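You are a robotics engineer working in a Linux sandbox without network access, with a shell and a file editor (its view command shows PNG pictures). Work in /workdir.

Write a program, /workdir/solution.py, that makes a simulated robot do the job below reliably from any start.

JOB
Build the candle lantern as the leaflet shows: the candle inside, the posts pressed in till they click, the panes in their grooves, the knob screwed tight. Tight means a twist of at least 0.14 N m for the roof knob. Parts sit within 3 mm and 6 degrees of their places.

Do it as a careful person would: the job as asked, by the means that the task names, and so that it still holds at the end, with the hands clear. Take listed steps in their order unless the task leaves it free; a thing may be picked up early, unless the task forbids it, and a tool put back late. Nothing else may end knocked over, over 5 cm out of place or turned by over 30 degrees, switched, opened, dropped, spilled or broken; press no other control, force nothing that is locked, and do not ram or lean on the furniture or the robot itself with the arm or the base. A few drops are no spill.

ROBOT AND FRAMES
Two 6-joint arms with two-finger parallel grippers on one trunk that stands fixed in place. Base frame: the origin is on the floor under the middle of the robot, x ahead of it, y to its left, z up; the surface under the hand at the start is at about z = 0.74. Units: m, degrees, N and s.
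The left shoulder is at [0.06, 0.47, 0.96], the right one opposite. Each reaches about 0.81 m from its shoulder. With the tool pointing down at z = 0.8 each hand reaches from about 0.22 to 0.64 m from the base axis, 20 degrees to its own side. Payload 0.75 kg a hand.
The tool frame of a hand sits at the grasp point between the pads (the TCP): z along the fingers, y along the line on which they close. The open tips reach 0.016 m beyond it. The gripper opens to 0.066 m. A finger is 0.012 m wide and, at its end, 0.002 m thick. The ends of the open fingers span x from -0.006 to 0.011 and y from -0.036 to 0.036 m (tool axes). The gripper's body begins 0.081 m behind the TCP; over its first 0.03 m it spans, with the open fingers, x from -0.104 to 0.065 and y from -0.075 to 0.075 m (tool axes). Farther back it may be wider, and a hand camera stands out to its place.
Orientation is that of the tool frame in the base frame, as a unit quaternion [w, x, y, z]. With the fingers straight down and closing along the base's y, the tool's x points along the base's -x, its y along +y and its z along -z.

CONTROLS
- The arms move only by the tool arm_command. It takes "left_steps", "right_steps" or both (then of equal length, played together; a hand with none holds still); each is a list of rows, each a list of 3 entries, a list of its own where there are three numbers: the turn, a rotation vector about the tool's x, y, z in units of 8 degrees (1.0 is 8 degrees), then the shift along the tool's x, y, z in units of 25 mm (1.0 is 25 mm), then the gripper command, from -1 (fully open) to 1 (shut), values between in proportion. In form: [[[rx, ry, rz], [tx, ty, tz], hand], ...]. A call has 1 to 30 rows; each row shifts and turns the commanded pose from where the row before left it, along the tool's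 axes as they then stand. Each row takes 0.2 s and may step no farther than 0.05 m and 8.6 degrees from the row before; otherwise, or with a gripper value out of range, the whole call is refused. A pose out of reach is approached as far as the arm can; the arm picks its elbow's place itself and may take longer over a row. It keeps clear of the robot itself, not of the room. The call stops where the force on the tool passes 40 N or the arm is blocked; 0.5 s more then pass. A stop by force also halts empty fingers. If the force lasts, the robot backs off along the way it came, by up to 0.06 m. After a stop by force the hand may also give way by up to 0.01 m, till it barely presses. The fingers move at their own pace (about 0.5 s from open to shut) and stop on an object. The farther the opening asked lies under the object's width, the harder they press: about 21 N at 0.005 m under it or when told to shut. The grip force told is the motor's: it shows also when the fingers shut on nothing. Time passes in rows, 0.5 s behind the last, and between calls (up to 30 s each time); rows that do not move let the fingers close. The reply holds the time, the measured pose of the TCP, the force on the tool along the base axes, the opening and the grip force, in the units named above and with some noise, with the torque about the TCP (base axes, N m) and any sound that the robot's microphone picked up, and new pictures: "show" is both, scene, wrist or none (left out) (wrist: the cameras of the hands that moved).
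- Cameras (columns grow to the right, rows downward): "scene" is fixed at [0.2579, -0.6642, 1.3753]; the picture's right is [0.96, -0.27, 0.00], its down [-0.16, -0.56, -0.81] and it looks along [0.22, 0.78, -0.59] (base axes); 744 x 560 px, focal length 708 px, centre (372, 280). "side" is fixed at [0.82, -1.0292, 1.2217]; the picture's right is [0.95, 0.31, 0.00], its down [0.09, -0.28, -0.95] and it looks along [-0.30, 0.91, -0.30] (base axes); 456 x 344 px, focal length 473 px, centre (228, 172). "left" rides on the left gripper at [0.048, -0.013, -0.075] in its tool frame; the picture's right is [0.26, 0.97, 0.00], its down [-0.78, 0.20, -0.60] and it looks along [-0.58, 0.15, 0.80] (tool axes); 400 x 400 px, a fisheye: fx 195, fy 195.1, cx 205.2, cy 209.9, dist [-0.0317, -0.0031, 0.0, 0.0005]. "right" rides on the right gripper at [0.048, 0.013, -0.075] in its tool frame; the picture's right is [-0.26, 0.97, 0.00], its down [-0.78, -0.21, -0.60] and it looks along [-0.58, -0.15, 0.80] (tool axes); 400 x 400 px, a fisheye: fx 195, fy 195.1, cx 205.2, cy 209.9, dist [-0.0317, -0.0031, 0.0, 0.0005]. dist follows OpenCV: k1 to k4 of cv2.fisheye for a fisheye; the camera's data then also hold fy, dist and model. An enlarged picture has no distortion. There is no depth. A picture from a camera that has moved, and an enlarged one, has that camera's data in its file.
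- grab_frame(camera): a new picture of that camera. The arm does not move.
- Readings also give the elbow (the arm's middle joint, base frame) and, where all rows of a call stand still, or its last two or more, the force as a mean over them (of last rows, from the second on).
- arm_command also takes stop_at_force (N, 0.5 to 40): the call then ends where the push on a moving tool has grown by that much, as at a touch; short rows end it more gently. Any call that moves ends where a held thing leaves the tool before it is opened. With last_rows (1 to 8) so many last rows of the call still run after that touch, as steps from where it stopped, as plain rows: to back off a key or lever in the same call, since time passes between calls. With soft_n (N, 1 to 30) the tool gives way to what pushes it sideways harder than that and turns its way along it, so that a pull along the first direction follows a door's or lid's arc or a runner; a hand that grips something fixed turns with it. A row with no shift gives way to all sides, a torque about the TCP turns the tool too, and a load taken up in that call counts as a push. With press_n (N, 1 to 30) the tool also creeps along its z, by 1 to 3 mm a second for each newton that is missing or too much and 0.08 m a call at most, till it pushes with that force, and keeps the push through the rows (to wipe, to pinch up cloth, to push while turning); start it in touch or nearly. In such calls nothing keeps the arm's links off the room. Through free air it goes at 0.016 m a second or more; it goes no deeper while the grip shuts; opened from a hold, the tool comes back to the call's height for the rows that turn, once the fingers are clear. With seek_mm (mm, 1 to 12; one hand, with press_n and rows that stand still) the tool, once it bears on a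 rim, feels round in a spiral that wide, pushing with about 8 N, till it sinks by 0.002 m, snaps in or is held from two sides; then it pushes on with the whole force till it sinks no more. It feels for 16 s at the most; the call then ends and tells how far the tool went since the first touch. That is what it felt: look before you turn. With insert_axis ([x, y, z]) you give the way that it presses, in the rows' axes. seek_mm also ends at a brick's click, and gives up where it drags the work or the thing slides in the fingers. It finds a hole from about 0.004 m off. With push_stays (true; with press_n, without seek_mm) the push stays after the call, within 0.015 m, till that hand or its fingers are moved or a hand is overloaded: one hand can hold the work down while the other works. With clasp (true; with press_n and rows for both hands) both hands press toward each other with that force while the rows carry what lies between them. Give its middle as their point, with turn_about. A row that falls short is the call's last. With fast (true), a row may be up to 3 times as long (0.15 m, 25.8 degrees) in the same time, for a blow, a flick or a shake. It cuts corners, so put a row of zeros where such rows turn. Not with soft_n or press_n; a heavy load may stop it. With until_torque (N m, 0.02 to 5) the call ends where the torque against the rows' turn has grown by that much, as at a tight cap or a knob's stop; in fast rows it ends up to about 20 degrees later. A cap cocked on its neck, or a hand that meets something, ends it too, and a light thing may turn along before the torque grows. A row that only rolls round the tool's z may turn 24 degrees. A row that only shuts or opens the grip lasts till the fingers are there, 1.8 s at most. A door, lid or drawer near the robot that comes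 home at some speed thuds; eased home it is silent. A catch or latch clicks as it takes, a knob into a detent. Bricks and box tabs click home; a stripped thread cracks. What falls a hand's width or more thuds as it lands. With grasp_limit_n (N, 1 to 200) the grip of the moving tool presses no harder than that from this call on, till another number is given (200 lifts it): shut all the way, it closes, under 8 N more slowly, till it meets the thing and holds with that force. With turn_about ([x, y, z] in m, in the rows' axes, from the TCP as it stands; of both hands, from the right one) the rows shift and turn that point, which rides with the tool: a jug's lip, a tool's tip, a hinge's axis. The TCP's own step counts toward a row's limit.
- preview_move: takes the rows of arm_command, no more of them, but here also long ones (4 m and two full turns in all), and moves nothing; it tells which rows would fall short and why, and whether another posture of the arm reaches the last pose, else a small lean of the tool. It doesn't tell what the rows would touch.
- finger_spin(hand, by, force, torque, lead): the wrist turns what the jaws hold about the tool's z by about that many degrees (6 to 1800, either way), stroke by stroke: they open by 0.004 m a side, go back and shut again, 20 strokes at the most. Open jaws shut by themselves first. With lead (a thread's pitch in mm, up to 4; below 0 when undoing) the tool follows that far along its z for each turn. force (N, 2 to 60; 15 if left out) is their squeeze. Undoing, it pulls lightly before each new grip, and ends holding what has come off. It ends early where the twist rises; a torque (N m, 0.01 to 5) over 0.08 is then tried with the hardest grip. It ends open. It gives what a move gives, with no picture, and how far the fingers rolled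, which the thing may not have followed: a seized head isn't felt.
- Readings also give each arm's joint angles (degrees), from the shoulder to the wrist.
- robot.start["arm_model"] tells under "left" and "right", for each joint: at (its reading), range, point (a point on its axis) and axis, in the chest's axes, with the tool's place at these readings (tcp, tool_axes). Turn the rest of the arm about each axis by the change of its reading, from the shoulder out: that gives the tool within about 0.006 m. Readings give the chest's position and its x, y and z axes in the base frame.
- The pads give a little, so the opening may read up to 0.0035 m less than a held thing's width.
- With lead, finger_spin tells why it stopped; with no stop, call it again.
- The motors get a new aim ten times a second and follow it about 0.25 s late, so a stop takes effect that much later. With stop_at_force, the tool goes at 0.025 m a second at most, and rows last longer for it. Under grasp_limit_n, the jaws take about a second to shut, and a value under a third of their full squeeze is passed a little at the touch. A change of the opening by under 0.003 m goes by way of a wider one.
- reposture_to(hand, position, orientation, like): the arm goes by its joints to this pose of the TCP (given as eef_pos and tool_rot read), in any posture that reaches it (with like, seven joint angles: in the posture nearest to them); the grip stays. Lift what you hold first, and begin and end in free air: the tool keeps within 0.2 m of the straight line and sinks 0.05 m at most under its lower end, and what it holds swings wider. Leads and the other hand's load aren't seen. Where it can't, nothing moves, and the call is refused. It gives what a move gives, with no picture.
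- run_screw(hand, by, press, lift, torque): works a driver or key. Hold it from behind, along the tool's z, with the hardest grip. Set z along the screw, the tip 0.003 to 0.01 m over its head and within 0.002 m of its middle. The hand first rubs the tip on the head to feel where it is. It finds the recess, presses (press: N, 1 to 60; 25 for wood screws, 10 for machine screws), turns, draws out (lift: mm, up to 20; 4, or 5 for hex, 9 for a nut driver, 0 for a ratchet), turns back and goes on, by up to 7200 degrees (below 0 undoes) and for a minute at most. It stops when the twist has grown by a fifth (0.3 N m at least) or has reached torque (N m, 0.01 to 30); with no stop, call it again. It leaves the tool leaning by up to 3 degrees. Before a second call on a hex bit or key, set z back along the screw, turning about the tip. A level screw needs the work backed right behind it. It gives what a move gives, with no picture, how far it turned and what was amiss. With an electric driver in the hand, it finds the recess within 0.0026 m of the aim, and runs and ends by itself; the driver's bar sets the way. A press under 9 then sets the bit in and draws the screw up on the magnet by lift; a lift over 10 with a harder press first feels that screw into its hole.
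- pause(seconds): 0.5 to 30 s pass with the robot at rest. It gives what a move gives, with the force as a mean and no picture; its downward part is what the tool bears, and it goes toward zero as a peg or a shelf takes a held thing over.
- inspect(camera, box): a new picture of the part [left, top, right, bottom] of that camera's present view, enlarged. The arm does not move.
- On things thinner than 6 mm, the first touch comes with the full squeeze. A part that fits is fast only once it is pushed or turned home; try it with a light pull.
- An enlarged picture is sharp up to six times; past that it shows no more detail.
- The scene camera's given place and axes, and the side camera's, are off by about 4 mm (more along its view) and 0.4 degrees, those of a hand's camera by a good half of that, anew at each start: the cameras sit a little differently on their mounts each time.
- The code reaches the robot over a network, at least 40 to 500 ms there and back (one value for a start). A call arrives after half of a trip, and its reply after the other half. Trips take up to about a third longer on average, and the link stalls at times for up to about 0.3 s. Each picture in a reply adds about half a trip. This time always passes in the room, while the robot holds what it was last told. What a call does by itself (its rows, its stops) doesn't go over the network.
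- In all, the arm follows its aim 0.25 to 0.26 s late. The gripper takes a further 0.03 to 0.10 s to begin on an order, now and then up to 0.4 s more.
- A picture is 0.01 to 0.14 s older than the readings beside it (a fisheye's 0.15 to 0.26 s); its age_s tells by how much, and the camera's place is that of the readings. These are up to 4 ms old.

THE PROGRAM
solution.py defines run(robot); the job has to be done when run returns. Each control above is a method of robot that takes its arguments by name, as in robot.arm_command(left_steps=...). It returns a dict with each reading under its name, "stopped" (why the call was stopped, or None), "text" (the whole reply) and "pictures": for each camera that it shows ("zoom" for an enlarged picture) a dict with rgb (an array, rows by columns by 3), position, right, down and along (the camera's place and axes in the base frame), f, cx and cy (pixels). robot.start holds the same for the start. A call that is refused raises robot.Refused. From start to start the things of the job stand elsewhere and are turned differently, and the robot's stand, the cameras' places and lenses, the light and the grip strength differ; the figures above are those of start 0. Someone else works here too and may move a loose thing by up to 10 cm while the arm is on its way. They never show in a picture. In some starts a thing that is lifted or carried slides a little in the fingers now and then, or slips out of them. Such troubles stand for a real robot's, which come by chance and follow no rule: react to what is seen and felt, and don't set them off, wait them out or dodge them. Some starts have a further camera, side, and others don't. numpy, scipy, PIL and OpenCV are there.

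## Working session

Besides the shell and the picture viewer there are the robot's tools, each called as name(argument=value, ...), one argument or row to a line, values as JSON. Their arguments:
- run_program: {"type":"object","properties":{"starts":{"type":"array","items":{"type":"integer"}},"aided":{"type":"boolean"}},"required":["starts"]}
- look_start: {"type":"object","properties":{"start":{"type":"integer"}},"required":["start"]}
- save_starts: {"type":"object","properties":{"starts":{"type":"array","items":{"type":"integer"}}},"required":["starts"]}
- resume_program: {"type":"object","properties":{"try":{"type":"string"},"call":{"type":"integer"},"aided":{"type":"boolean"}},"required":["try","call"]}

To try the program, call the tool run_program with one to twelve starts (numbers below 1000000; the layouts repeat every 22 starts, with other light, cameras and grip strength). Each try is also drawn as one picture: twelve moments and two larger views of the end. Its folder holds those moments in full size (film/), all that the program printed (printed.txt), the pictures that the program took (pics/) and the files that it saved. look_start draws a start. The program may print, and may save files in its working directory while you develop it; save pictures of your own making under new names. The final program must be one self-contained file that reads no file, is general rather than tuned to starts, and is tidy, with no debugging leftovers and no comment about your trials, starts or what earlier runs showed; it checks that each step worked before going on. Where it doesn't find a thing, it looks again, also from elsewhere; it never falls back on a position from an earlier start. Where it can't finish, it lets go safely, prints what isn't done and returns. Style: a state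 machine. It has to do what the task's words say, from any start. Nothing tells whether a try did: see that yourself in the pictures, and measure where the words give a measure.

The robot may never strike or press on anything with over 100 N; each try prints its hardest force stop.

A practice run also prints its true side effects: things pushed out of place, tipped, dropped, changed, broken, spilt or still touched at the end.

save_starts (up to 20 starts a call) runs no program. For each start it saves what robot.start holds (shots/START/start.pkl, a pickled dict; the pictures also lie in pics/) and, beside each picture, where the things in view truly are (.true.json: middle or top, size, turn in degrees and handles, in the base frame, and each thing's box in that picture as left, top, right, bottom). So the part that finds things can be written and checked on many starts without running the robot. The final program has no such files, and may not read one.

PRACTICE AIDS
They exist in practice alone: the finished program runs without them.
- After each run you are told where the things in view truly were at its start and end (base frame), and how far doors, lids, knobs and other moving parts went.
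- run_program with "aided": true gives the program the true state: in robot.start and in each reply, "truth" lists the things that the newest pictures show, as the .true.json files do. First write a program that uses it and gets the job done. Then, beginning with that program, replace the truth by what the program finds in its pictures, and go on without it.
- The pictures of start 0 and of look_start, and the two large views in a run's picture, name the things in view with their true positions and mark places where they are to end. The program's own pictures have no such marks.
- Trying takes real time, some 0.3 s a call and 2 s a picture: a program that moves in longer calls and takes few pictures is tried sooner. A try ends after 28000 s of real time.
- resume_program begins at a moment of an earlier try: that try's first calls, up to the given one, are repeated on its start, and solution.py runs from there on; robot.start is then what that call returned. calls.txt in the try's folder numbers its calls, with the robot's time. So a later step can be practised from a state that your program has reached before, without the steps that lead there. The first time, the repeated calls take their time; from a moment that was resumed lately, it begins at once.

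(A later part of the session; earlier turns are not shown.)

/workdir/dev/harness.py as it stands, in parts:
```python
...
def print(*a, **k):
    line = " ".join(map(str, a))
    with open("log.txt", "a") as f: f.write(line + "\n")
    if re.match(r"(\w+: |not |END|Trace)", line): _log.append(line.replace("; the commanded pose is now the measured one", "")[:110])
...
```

```bash
cd /workdir && awk '/plan frame seat/{f=1} f' runs/032_start6/log.txt | cut -c1-170 | head -70
```

```text
  plan frame seat 0.67 right [404.0 -150.9 758.0] yaw 98.4 lean [-4.2 28.3] -> [391.4 95.1 884.0] yaw 74.2 lean [ 7.8 27.6]
  track frame 0.98 0.74 277 [ 0.08 -0.45  0.22] [ 0.03 -0.03  0.14]
  others base 0.81/0.44/731/1, roof 0.81/0.68/132/0, post rack 0.92/0.63/38/2
  pinch frame miss [-0.3 -0.6 -1.1] opening 21.2
  hold 0.95 0.69 175 [-0.4  -0.02 -0.21] [ 0.25 -0.39 -0.09] 21.2
-- carry #405 t=738.2
-- align #406 t=744.5
  track base 0.84 0.5 586 [-1.26  0.72 -0.32] [-0.01 -0.04 -0.16]
  hold 0.93 0.68 183 [2.25 0.37 4.27] [-0.29  0.37  0.12] 21.2
  track base 0.92 0.53 586 [ 0.32 -0.05 -0.17] [-0.03 -0.04  0.01]
  hold 0.88 0.61 180 [1.85 0.62 3.19] [-0.52 -0.81  0.08] 21.2
  aligned 0.37 [-0.23  0.19  0.54] off [ 0.27 -0.12 14.46] [ 0.06  0.08 -0.03]
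-- insert #416 t=758.4
  lower 0.0 push None: [0.   0.36 0.51] [-0.13  0.14  0.18] [1.3 2.9 0.7] 21.2
  lower 0.0 push 8: [-0.51 -0.58  0.36] [ 0.01 -0.16 -0.28] [2.9 3.  2.1] 21.2
-- release #418 t=763.3
  track base 0.88 0.51 563 [ 0.3  -0.35  0.  ] [-0.   -0.01  0.02]
  seated 0.97 273 [-0.29 -0.53  0.26] [ 0.2  -0.27 -0.44] match 0.71
== state 422 decide t=768.2 cpu=43
-- fetch #423 t=768.2
  plan roof seat 0.59 right [588.7 -132.2 792.1] yaw -3.8 lean [36.7 -2.5] -> [433.4 82.9 923.1] yaw 74.0 lean [10.1 35.4]
  track roof 0.87 0.68 266 [ 0.2   0.08 -0.19] [-0.02  0.01 -0.36]
  others knob 0.89/0.60/113/0
  pinch roof miss [-0.  -1.1 -1. ] opening 33.0
  hold 0.88 0.65 224 [-0.36  0.73  0.52] [-0.27 -0.03 -0.55] 33.0
-- carry #432 t=787.6
-- align #434 t=796.3
  track base 0.85 0.53 158 [-0.43  0.27 -0.05] [-0.   -0.01 -0.21]
  hold 0.9 0.69 224 [-0.28  0.21  0.12] [-0.21  0.02 -0.55] 33.0
  track base 0.86 0.53 169 [ 0.13 -0.23 -0.04] [-0.01 -0.02 -0.02]
  hold 0.91 0.69 224 [-0.09  0.06  0.07] [-0.26  0.04 -0.53] 33.0
  aligned 0.34 [-0.22  0.4  -1.68] off [-0.32  0.32 14.68] [ 0.06  0.19 -0.1 ]
-- insert #437 t=798.5
  lower 0.0 push None: [-0.25 -1.58  4.62] [-0.51 -0.04  0.19] [-7.6 -8.2 -3.4] 33.0
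  lower 0.0 push 7: [-0.77 -1.75 -0.14] [-0.36  0.08 -0.05] [-2.6 -5.   9.2] 33.0
-- release #439 t=803.9
  track base 1.0 0.86 8 [-3.74 -4.43  0.  ] [ 0.   -0.    2.17]
release: the base is not where it was
== state 443 recover t=809.2 cpu=43
  review base 0.56 4669 [ 1.07 -0.16 -0.03] [0.19 0.28 0.44]
  review post rack 0.69 207 [-0.67  1.93 -0.05] [-0.    0.01  0.29]
  review pane rack 0.59 995 [ 0.14  1.13 -0.18] [ 0.02 -0.03 -0.43]
  review knob 0.59 549 [ 0.11  0.15 -0.17] [-0.   -0.   -0.01]
== state 464 decide t=858.0 cpu=44
-- fetch #465 t=858.0
  plan roof seat 1.0 left [435.1 88.6 925.0] yaw -90.0 lean [0. 0.] -> [435.1 88.6 925.0] yaw 45.0 lean [0. 0.]
  track base 0.92 0.67 266 [ 1.7  -0.22 -0.02] [ 0.   -0.01  0.06]
  others post rack 1.00/0.75/77/1, pane rack 0.99/0.64/278/2, knob 0.86/0.55/117/3
  pinch roof miss [-0.3  0.4  1.5] opening 32.8
  hold 0.84 0.67 209 [-0.47 -0.27 -0.43] [-0.24  0.07  0.02] 32.8
-- carry #477 t=885.7
-- align #478 t=888.5
  track base 0.24 0.18 37 [-3.34 13.69 -0.  ] [  0.     0.   -10.54]
align: the base is not where it was
== state 479 recover t=888.5 cpu=44
-- carry #480 t=888.5
-- align #481 t=891.8
  track base 0.16 0.14 45 [-0.38 17.76 -0.  ] [ -0.     0.   -11.74]
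align: the base is not where it was
== state 482 recover t=891.8 cpu=45
-- carry #483 t=891.8
-- align #484 t=895.0
  track base 0.11 0.15 45 [-1.43 16.34  0.  ] [ 0.    0.   -7.65]
align: the base is not where it was
== state 485 recover t=895.0 cpu=45
-- carry #486 t=895.0
-- align #487 t=898.3
  track base 0.3 0.2 40 [-5.79 14.26 -0.  ] [  0.     0.   -11.06]
align: the base is not where it was
== state 488 recover t=898.3 cpu=45
```

```bash
cd /workdir && grep -h -E "  drag |dragged" runs/032_*/log.txt | cut -c1-120; sed -n 1,200p dev/p1.py | head -60
```

```text
  drag post rack [-37.   0.   0.] merit 0.99 left [0.0 0.0 58.0] yaw 0.0 lean [0. 0.]
  dragged, off [ 6.4672 -4.4868 -6.7338]
  drag base [-108.9846   53.1782    0.    ] merit 0.67 left [0.5 44.9 37.9] yaw 180.0 lean [-19.6   0. ]
  dragged, off [-1.5215 -0.5169 -0.2839]
  drag pane rack [-36.   6.  21.] merit 0.47 left [1.0 -0.0 61.9] yaw 180.0 lean [-9.9  0. ]
  dragged, off [ 1.1778 -0.9058 -1.762 ]
  drag pane rack [-1.1778  0.9058  1.762 ] merit 0.57 left [0.0 0.0 62.0] yaw 0.0 lean [0. 0.]
  dragged, off [ 1.0251 -0.9522 -1.5128]
  drag pane rack [-1.0251  0.9522  1.5128] merit 0.57 left [0.0 0.0 62.0] yaw 0.0 lean [0. 0.]
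  dragged, off [ 1.3773 -0.4695 -1.4106]
  drag pane rack [-1.3773  0.4695  1.4106] merit 0.57 left [0.0 0.0 62.0] yaw 0.0 lean [0. 0.]
  dragged, off [ 1.9303 -1.3519 -1.4682]
  drag pane rack [-1.9303  1.3519  1.4682] merit 0.57 left [0.0 0.0 62.0] yaw 0.0 lean [0. 0.]
  dragged, off [ 1.3062 -0.8351 -1.3913]
  drag pane rack [-1.3062  0.8351  1.3913] merit 0.57 left [0.0 0.0 62.0] yaw 0.0 lean [0. 0.]
  dragged, off [ 1.2629 -0.9348 -1.377 ]
  drag post rack [ 0. 37.  0.] merit 1.0 left [0.0 0.0 58.0] yaw 0.0 lean [0. 0.]
  dragged, off [ 2.1298 -5.4398  7.3812]
  drag base [-248.9799  -41.303   -45.    ] merit 0.37 left [-44.9 3.0 37.9] yaw -90.0 lean [ -0.  -28.6]
  dragged, off [20.701  12.6955  3.5603]
  drag base [-163.0809  -35.6438    0.    ] merit 0.79 left [0.0 44.9 36.5] yaw 0.0 lean [0. 0.]
  dragged, off [8.681  6.8989 0.8865]
  drag base [-63.9086  52.6558 -45.    ] merit 0.52 left [44.9 0.5 37.9] yaw -90.0 lean [ -0.  -19.6]
  dragged, off [ 0.4286 -4.0118  6.8561]
  drag pane rack [-18.   0.  15.] merit 0.6 left [0.0 0.0 62.0] yaw 0.0 lean [0. 0.]
  dragged, off [ 0.7262 -0.7246 -2.1293]
  drag post rack [-32.0429  18.5      0.    ] merit 0.99 left [0.0 0.0 58.0] yaw 0.0 lean [0. 0.]
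  dragged, off [ 2.9331 -3.5841 -6.8159]
  drag base [-63.7553  54.9399   0.    ] merit 0.7 left [44.9 -2.2 37.5] yaw -90.0 lean [-0.  -9.9]
  dragged, off [ 4.843  -2.2128  1.8634]
  drag pane rack [-30.  18.  21.] merit 0.6 left [0.0 0.0 62.0] yaw 0.0 lean [0. 0.]
  dragged, off [ 2.5806 -1.4077 -2.269 ]
  drag base [-79.002   -1.6832 -15.    ] merit 0.92 right [0.0 -44.9 36.5] yaw 0.0 lean [0. 0.]
  dragged, off [ 9.6055 -3.9826 -3.5317]
  drag base [-9.6055  3.9826  0.    ] merit 1.0 right [-44.9 0.0 36.5] yaw 0.0 lean [0. 0.]
  dragged, off [ 7.7411 -5.0315 -0.101 ]
  drag base [-7.7411  5.0315  0.    ] merit 1.0 right [-44.9 0.0 36.5] yaw 0.0 lean [0. 0.]
  dragged, off [ 7.1735 -5.5267 -0.0771]
  drag base [-7.1735  5.5267  0.    ] merit 1.0 right [-44.9 0.0 36.5] yaw 0.0 lean [0. 0.]
  dragged, off [ 7.7214 -5.8474 -0.1637]
  drag base [-7.7214  5.8474  0.    ] merit 1.0 right [-44.9 0.0 36.5] yaw 0.0 lean [0. 0.]
  dragged, off [ 7.8912 -5.9604 -0.1535]
  drag base [-7.8912  5.9604  0.    ] merit 1.0 right [-44.9 0.0 36.5] yaw 0.0 lean [0. 0.]
  dragged, off [ 7.7655 -5.8801 -0.1361]
  drag base [-7.7655  5.8801  0.    ] merit 1.0 right [-44.9 0.0 36.5] yaw 0.0 lean [0. 0.]
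  dragged, off [ 7.8488 -6.1669 -0.0204]
  drag base [-17.8488   6.1669  15.    ] merit 1.0 right [-44.9 0.0 36.5] yaw 0.0 lean [0. 0.]
  dragged, off [ 9.126  -9.3752 -5.2299]
  drag pane rack [-24.  12.   9.] merit 0.59 left [0.0 0.0 62.0] yaw 0.0 lean [0. 0.]
  dragged, off [-0.3718 -1.6955 -0.9945]
exec(open('/workdir/dev/map.py').read().split("if __name__")[0])
import time
ims=[]
def tr_of(W):
    d={}
    for t in W.things: d.setdefault(t.kind,[]).append(t.T)
    return d
for s in range(20):
    r=FakeRobot(s);arms=[Arm(r,'left'),Arm(r,'right')];W=world_from(truth(s));base=W.one('base');t0=time.time();log=[];paths=[]
    for it in range(10):
        h=next(filter(None,(plan_haul(W,arms,f(W)) for f in (post_rack_hauls,base_hauls,pane_rack_hauls))),None)
        if h is None: break
        if h.blockers:
            t=h.blockers[0];c=plan_aside(W,arms,t,h);log.append(f"aside {t.kind} "+(f"{c.merit:.2f}{c.arm.name[0]}" if c else "NONE"))
            if not c: break
            paths.append(np.array([t.T[:2,3],c.goal[:2,3]]));t.put(c.goal)
        else:
            log.append(f"{h.thing.kind} {np.round((h.way[-1]-h.way[0])/(MM,MM,DEG)).astype(int).tolist()} {h.carry.merit:.2f}{h.carry.arm.name[0]}".replace(', ',','));h.thing.put(h.goal);paths.append(h.way[:,:2])
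    t1=time.time()
    im=mapim(tr_of(W),str(s))
    for p in paths: cv2.polylines(im,[np.array([px(q) for q in p])],False,(255,0,0),2)
    ims.append(im);ms=[]
    S=[('socket',upright(0,0,.02)),('candle',upright(0,0,.023))]+sorted([('post',upright(.044*a,.044*b,.024)) for a,b in CORNERS],key=lambda s:-apart(base.T@s[1],arms[0].shoulder))+sorted([('pane',spun(np.eye(4),k*math.pi/2)@upright(0,.044,.024)) for k in range(4)],key=lambda s:-apart(base.T@s[1],arms[0].shoulder))+[('frame',upright(0,0,.126)),('roof',upright(0,0,.131))]
    for k,l in S:
        t=min([t for t in W.all(k) if t.parent is not base],key=lambda t:apart(t.T,arms[0].shoulder))
        bs={'socket':[base],'candle':[base]+W.all('socket'),'frame':W.all('post')+W.all('pane'),'roof':W.all('frame')}.get(k,[])
        c=plan_carry(W,arms,t,[base.T@l],GRIPS[k].sink,beside=[b for b in bs if b.root is base]);ms.append(f"{min(c.merit,.99):.2f}"[2:] if c else k+'!');t.put(base.T@l,base)
    t=W.one('knob');fin=min(arms,key=lambda a:apart(base.T,a.shoulder))
    for hop in range(4):
        c=plan_carry(W,[fin],t,[base.T@upright(0,0,.186)],.009,[0.],W.all('roof'))
        if c and c.merit>.2: ms.append(f"K{c.merit:.2f}{c.arm.name[0]}");break
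        c=plan_handover(W,arms,t,fin)
        if not c: ms.append('knob!');break
        ms.append(f"hop{c.merit:.2f}{c.arm.name[0]}");t.put(c.goal)
    print(s,'; '.join(log),'|',' '.join(ms),f"{t1-t0:.0f}s",flush=True)
montage(ims,'tmp/a.png',5)
```

```bash
cd /workdir && awk '/plan roof seat/{f=1} f' runs/032_start16/log.txt | cut -c1-150 | head -32; awk '/plan pane seat/{f=1} f' runs/032_start7/log.txt | grep -E "plan|lower|entered|insert:|decide:" | cut -c1-150 | head -40
```

```text
  plan roof seat 0.72 right [593.1 -144.0 793.5] yaw 44.5 lean [14.  13.7] -> [328.7 0.7 924.5] yaw 53.0 lean [11.8 15.6]
  track roof 0.89 0.69 309 [-0.93  0.03 -0.04] [-0.03  0.   -0.03]
  others 
  pinch roof miss [-0.   0.1 -0.5] opening 32.6
  hold 0.88 0.74 221 [ 0.45  0.58 -0.39] [0.16 0.1  0.11] 32.6
-- carry #472 t=798.4
-- align #473 t=804.3
  track base 0.78 0.64 114 [-0.96  0.52  0.01] [-0.    0.02  0.06]
  hold 0.89 0.72 221 [-0.16  0.62 -0.61] [0.21 0.26 0.16] 32.6
  track base 0.79 0.63 101 [-1.34  2.75  0.  ] [0.   0.   2.33]
  hold 0.87 0.71 221 [-0.02  0.71 -0.41] [0.24 0.19 0.16] 32.6
  aligned 3.01 [-0.33 -0.35 -0.45] off [ 0.39  0.29 13.45] [-0.07 -0.07 -0.11]
  track base 0.84 0.62 68 [-0.6   0.95 -0.  ] [-0.    0.    1.33]
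  hold 0.87 0.69 221 [-0.15  0.55 -0.52] [0.2  0.14 0.17] 32.6
  aligned 1.22 [ 0.49 -0.01 -0.37] off [-0.48  0.11 13.37] [-0.05 -0.08 -0.13]
  track base 0.76 0.68 34 [ 0.08  0.   -0.01] [-0.   -0.   -0.18]
  hold 0.86 0.69 221 [-0.15  0.42 -0.13] [0.21 0.11 0.06] 32.6
  aligned 0.16 [ 0.33 -0.04 -0.  ] off [-0.32  0.11 13.  ] [-0.05 -0.13  0.15]
-- insert #482 t=812.4
  lower 0.0 push None: [1.98 1.38 6.94] [ 0.72 -0.64 -0.31] [-1.7 -4.   2.4] 32.6
  lower 0.0 push 7: [2.25 0.52 5.29] [ 0.78 -0.2  -0.71] [ 0.4 -1.3 14.5] 33.0
-- align #485 t=819.2
  track base 0.74 0.66 35 [-0.31 -0.22 -0.02] [-0.   -0.    0.15]
  hold 0.72 0.66 219 [-0.93  0.93 -0.36] [-1.18 -0.01 -0.07] 32.8
   slid? 0.72 0.67 [-0.55  0.78 -0.73] [-1.29 -0.56 -0.02]
  track base 0.72 0.59 82 [ 0.14  0.9  -0.01] [-0.   -0.01  0.78]
  hold 0.76 0.67 218 [-0.94  0.82 -0.37] [-1.13  0.   -0.1 ] 32.8
   slid? 0.79 0.67 [-0.5   0.67 -0.74] [-1.25 -0.62 -0.06]
  aligned 1.02 [0.12 0.44 0.56] off [-0.21 -0.4  12.44] [-0.08  0.04 -0.28]
-- insert #492 t=826.9
  lower 0.0 push None: [2.18 2.55 7.02] [ 0.72 -0.53  0.07] [1.5 0.9 3.7] 32.4
  lower 0.0 push 7: [2.32 2.31 6.2 ] [ 0.8  -0.45 -0.71] [-0.2 -0.6 13.3] 32.8
  plan pane seat 0.26 left [542.3 166.2 831.7] yaw -91.9 lean [ -1.  -28.6] -> [332.2 -64.2 849.7] yaw -6.1 lean [28.5 -3. ]
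  lower 91.0 push None: [-0.3   0.09 94.81] [ 0.01 -0.01  0.03] [-3.6  7.2 -2.7] 2.2
  entered [-0.33  0.54 95.29] [0.24 0.02 0.05]
  lower 51.0 push None: [-0.21 -0.43 52.19] [ 0.11 -0.04  0.21] [-0.2 -1.3 -1.9] 2.2
  lower 2.0 push None: [ 0.09 -0.58  4.52] [-0.03 -0.    0.28] [-1.5  3.8 -1.2] 2.2
  lower 0.0 push None: [-0.15 -0.39  2.51] [0.08 0.1  0.24] [-2.7  5.6 -1.7] 2.2
  lower 0.0 push 5: [ 0.33 -0.06  0.22] [ 0.09 -0.23 -0.23] [-2.8  6.9  4.6] 2.2
  plan pane seat 0.56 left [581.7 164.9 831.9] yaw -91.8 lean [ -0.6 -19.6] -> [372.4 -30.5 849.9] yaw -95.9 lean [ -2.  -19.5]
  lower 91.0 push None: [ 0.99  0.49 89.04] [ 0.16 -0.3  -0.17] [ 4.6 -5.8 -2. ] 2.3
  entered [ 0.86  0.38 89.18] [ 0.16 -0.47  0.21]
  lower 51.0 push None: [ 0.83  0.69 50.17] [ 0.19 -0.23 -0.23] [ 3.2 -4.  -1.5] 2.3
  lower 2.0 push None: [-0.15 -0.19  3.19] [-0.02  0.03 -0.3 ] [ 3.5 -4.4 -0.8] 2.3
  lower 0.0 push None: [-0.06  0.06  2.19] [-0.01  0.02 -0.23] [-2.7  3.  -0.7] 2.3
  lower 0.0 push 5: [-0.67 -0.69  1.81] [-0.23  0.11 -0.11] [ 4.9 -3.7 13.7] 2.3
decide: no way found to go on with the pane
  plan pane seat 0.1 left [622.1 155.9 831.5] yaw -91.9 lean [ -1.2 -36.8] -> [284.6 -29.2 849.5] yaw -95.8 lean [ -3.7 -36.6]
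  lower 91.0 push None: [-0.06 -0.07 90.56] [ 0.13 -0.18  0.1 ] [ 1.4 -0.8 -2.1] 2.1
  entered [-0.04  0.08 90.75] [ 0.03 -0.11  0.06]
  lower 51.0 push None: [-0.49 -0.04 51.25] [ 0.13 -0.14  0.08] [0.4 1.9 0.1] 2.1
  lower 2.0 push None: [-1.    0.45  3.57] [ 0.08  0.04 -0.12] [-0.9  2.3  1. ] 2.1
  lower 0.0 push None: [-0.76  0.23  3.43] [ 0.09 -0.05  0.14] [-2.5  5.5  3.1] 2.1
  lower 0.0 push 5: [-1.5   0.07  3.47] [0.06 0.37 0.31] [-2.   5.  16.8] 2.1
  lower 91.0 push None: [ 0.28  0.77 87.85] [ 0.05 -0.26  0.06] [ 1.  -1.3 -2.7] 2.1
  entered [ 0.49  0.88 86.96] [-0.1   0.08  0.12]
  lower 51.0 push None: [-0.24  0.12 50.37] [ 0.25 -0.05  0.15] [ 0.7 -2.1 -0.4] 2.1
  lower 2.0 push None: [-0.5  -0.26  3.76] [-0.07 -0.19  0.14] [0.  0.8 2.5] 2.1
  lower 0.0 push None: [-1.06 -0.36  3.96] [-0.15  0.09  0.16] [-0.6  1.   2.6] 2.1
  lower 0.0 push 5: [-1.18 -0.14  3.86] [0.01 0.34 0.35] [-3.2  4.1 14.1] 2.1
  lower 91.0 push None: [-2.04  1.5  98.16] [-0.15  0.68 -0.1 ] [-2.   2.6  0. ] 2.1
  lower 91.0 push 3: [-2.99  1.17 96.41] [-0.2   0.58  0.  ] [-1.5  0.9  6.6] 2.1
  lower 91.0 push None: [-2.28  0.03 96.51] [-0.17  0.58 -0.1 ] [ 1.3 -1.1  0.2] 2.1
  lower 91.0 push 3: [-1.44  0.91 90.7 ] [-0.18  0.17 -0.37] [-0.4 -2.9  3.2] 2.1
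  entered [ 1.15  0.5  89.63] [-0.92 -1.15 -0.44]
  lower 51.0 push None: [-0.26  0.25 53.87] [0.17 0.23 0.03] [-0.2  1.8 -0.1] 2.1
  lower 2.0 push None: [-3.3  -0.04 18.17] [0.52 1.2  0.55] [-6.6 15.3 16.7] 2.1
insert: the pane does not go in
  lower 91.0 push None: [ 0.31  0.2  89.84] [ 0.11 -0.13  0.26] [-0.4  0.  -2. ] 2.1
  entered [ 0.31  0.28 89.71] [ 0.09 -0.12  0.26]
  lower 51.0 push None: [ 0.28  0.46 51.48] [ 0.3  -0.19  0.06] [-0.3  2.6  0.4] 2.1
  lower 2.0 push None: [-5.55 -0.08 17.26] [0.01 1.2  0.5 ] [-2.6  2.8 10.5] 2.1
```

```bash
cd /workdir && cat > dev/s1.py <<'E'
import glob,re,sys,numpy as np,collections
D=collections.defaultdict(list)
for f in sum((glob.glob(f'runs/{p}_*/log.txt') for p in sys.argv[1:]),[]):
    k=None
    for l in open(f):
        m=re.match(r'  plan (\w+) seat',l)
        if m:k=m[1]
        if l.startswith('  seated'):
            v=[float(x) for x in re.findall(r'-?\d+\.?\d*',l)];D[k].append(v)
for k,v in D.items():
    v=np.array(v);print(k,len(v),'cnt',v[:,1].min(),'xy',np.sort(np.hypot(v[:,2],v[:,3]))[-3:].round(1),'z',np.sort(v[:,4])[[0,1,-2,-1]],'tilt',np.sort(np.hypot(v[:,5],v[:,6]))[-3:].round(1),'match',np.sort(v[:,-1])[:3])
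E
python3 dev/s1.py 031 032
```

```text
socket 16 cnt 117.0 xy [0.7 0.7 0.9] z [0.26 0.28 1.77 2.2 ] tilt [1.6 1.6 1.7] match [0.72 0.72 0.73]
candle 16 cnt 113.0 xy [2.  2.1 3. ] z [-0.45 -0.23  2.62  2.81] tilt [1.1 1.2 1.4] match [0.64 0.65 0.65]
post 32 cnt 147.0 xy [1.8 2.1 2.1] z [-1.12 -0.98  1.44  1.84] tilt [1.  1.1 1.2] match [0.51 0.53 0.54]
pane 30 cnt 77.0 xy [1.5 1.5 1.7] z [-1.27 -1.15  0.29  0.29] tilt [1.5 1.8 1.9] match [0.49 0.5  0.53]
frame 7 cnt 208.0 xy [0.7 0.8 1.1] z [-1.2   0.26  1.41  1.59] tilt [0.4 0.4 0.8] match [0.68 0.69 0.69]
roof 5 cnt 275.0 xy [1.7 1.7 2.6] z [-1.11 -0.01  0.68  1.71] tilt [0.2 0.4 0.4] match [0.63 0.63 0.66]
```

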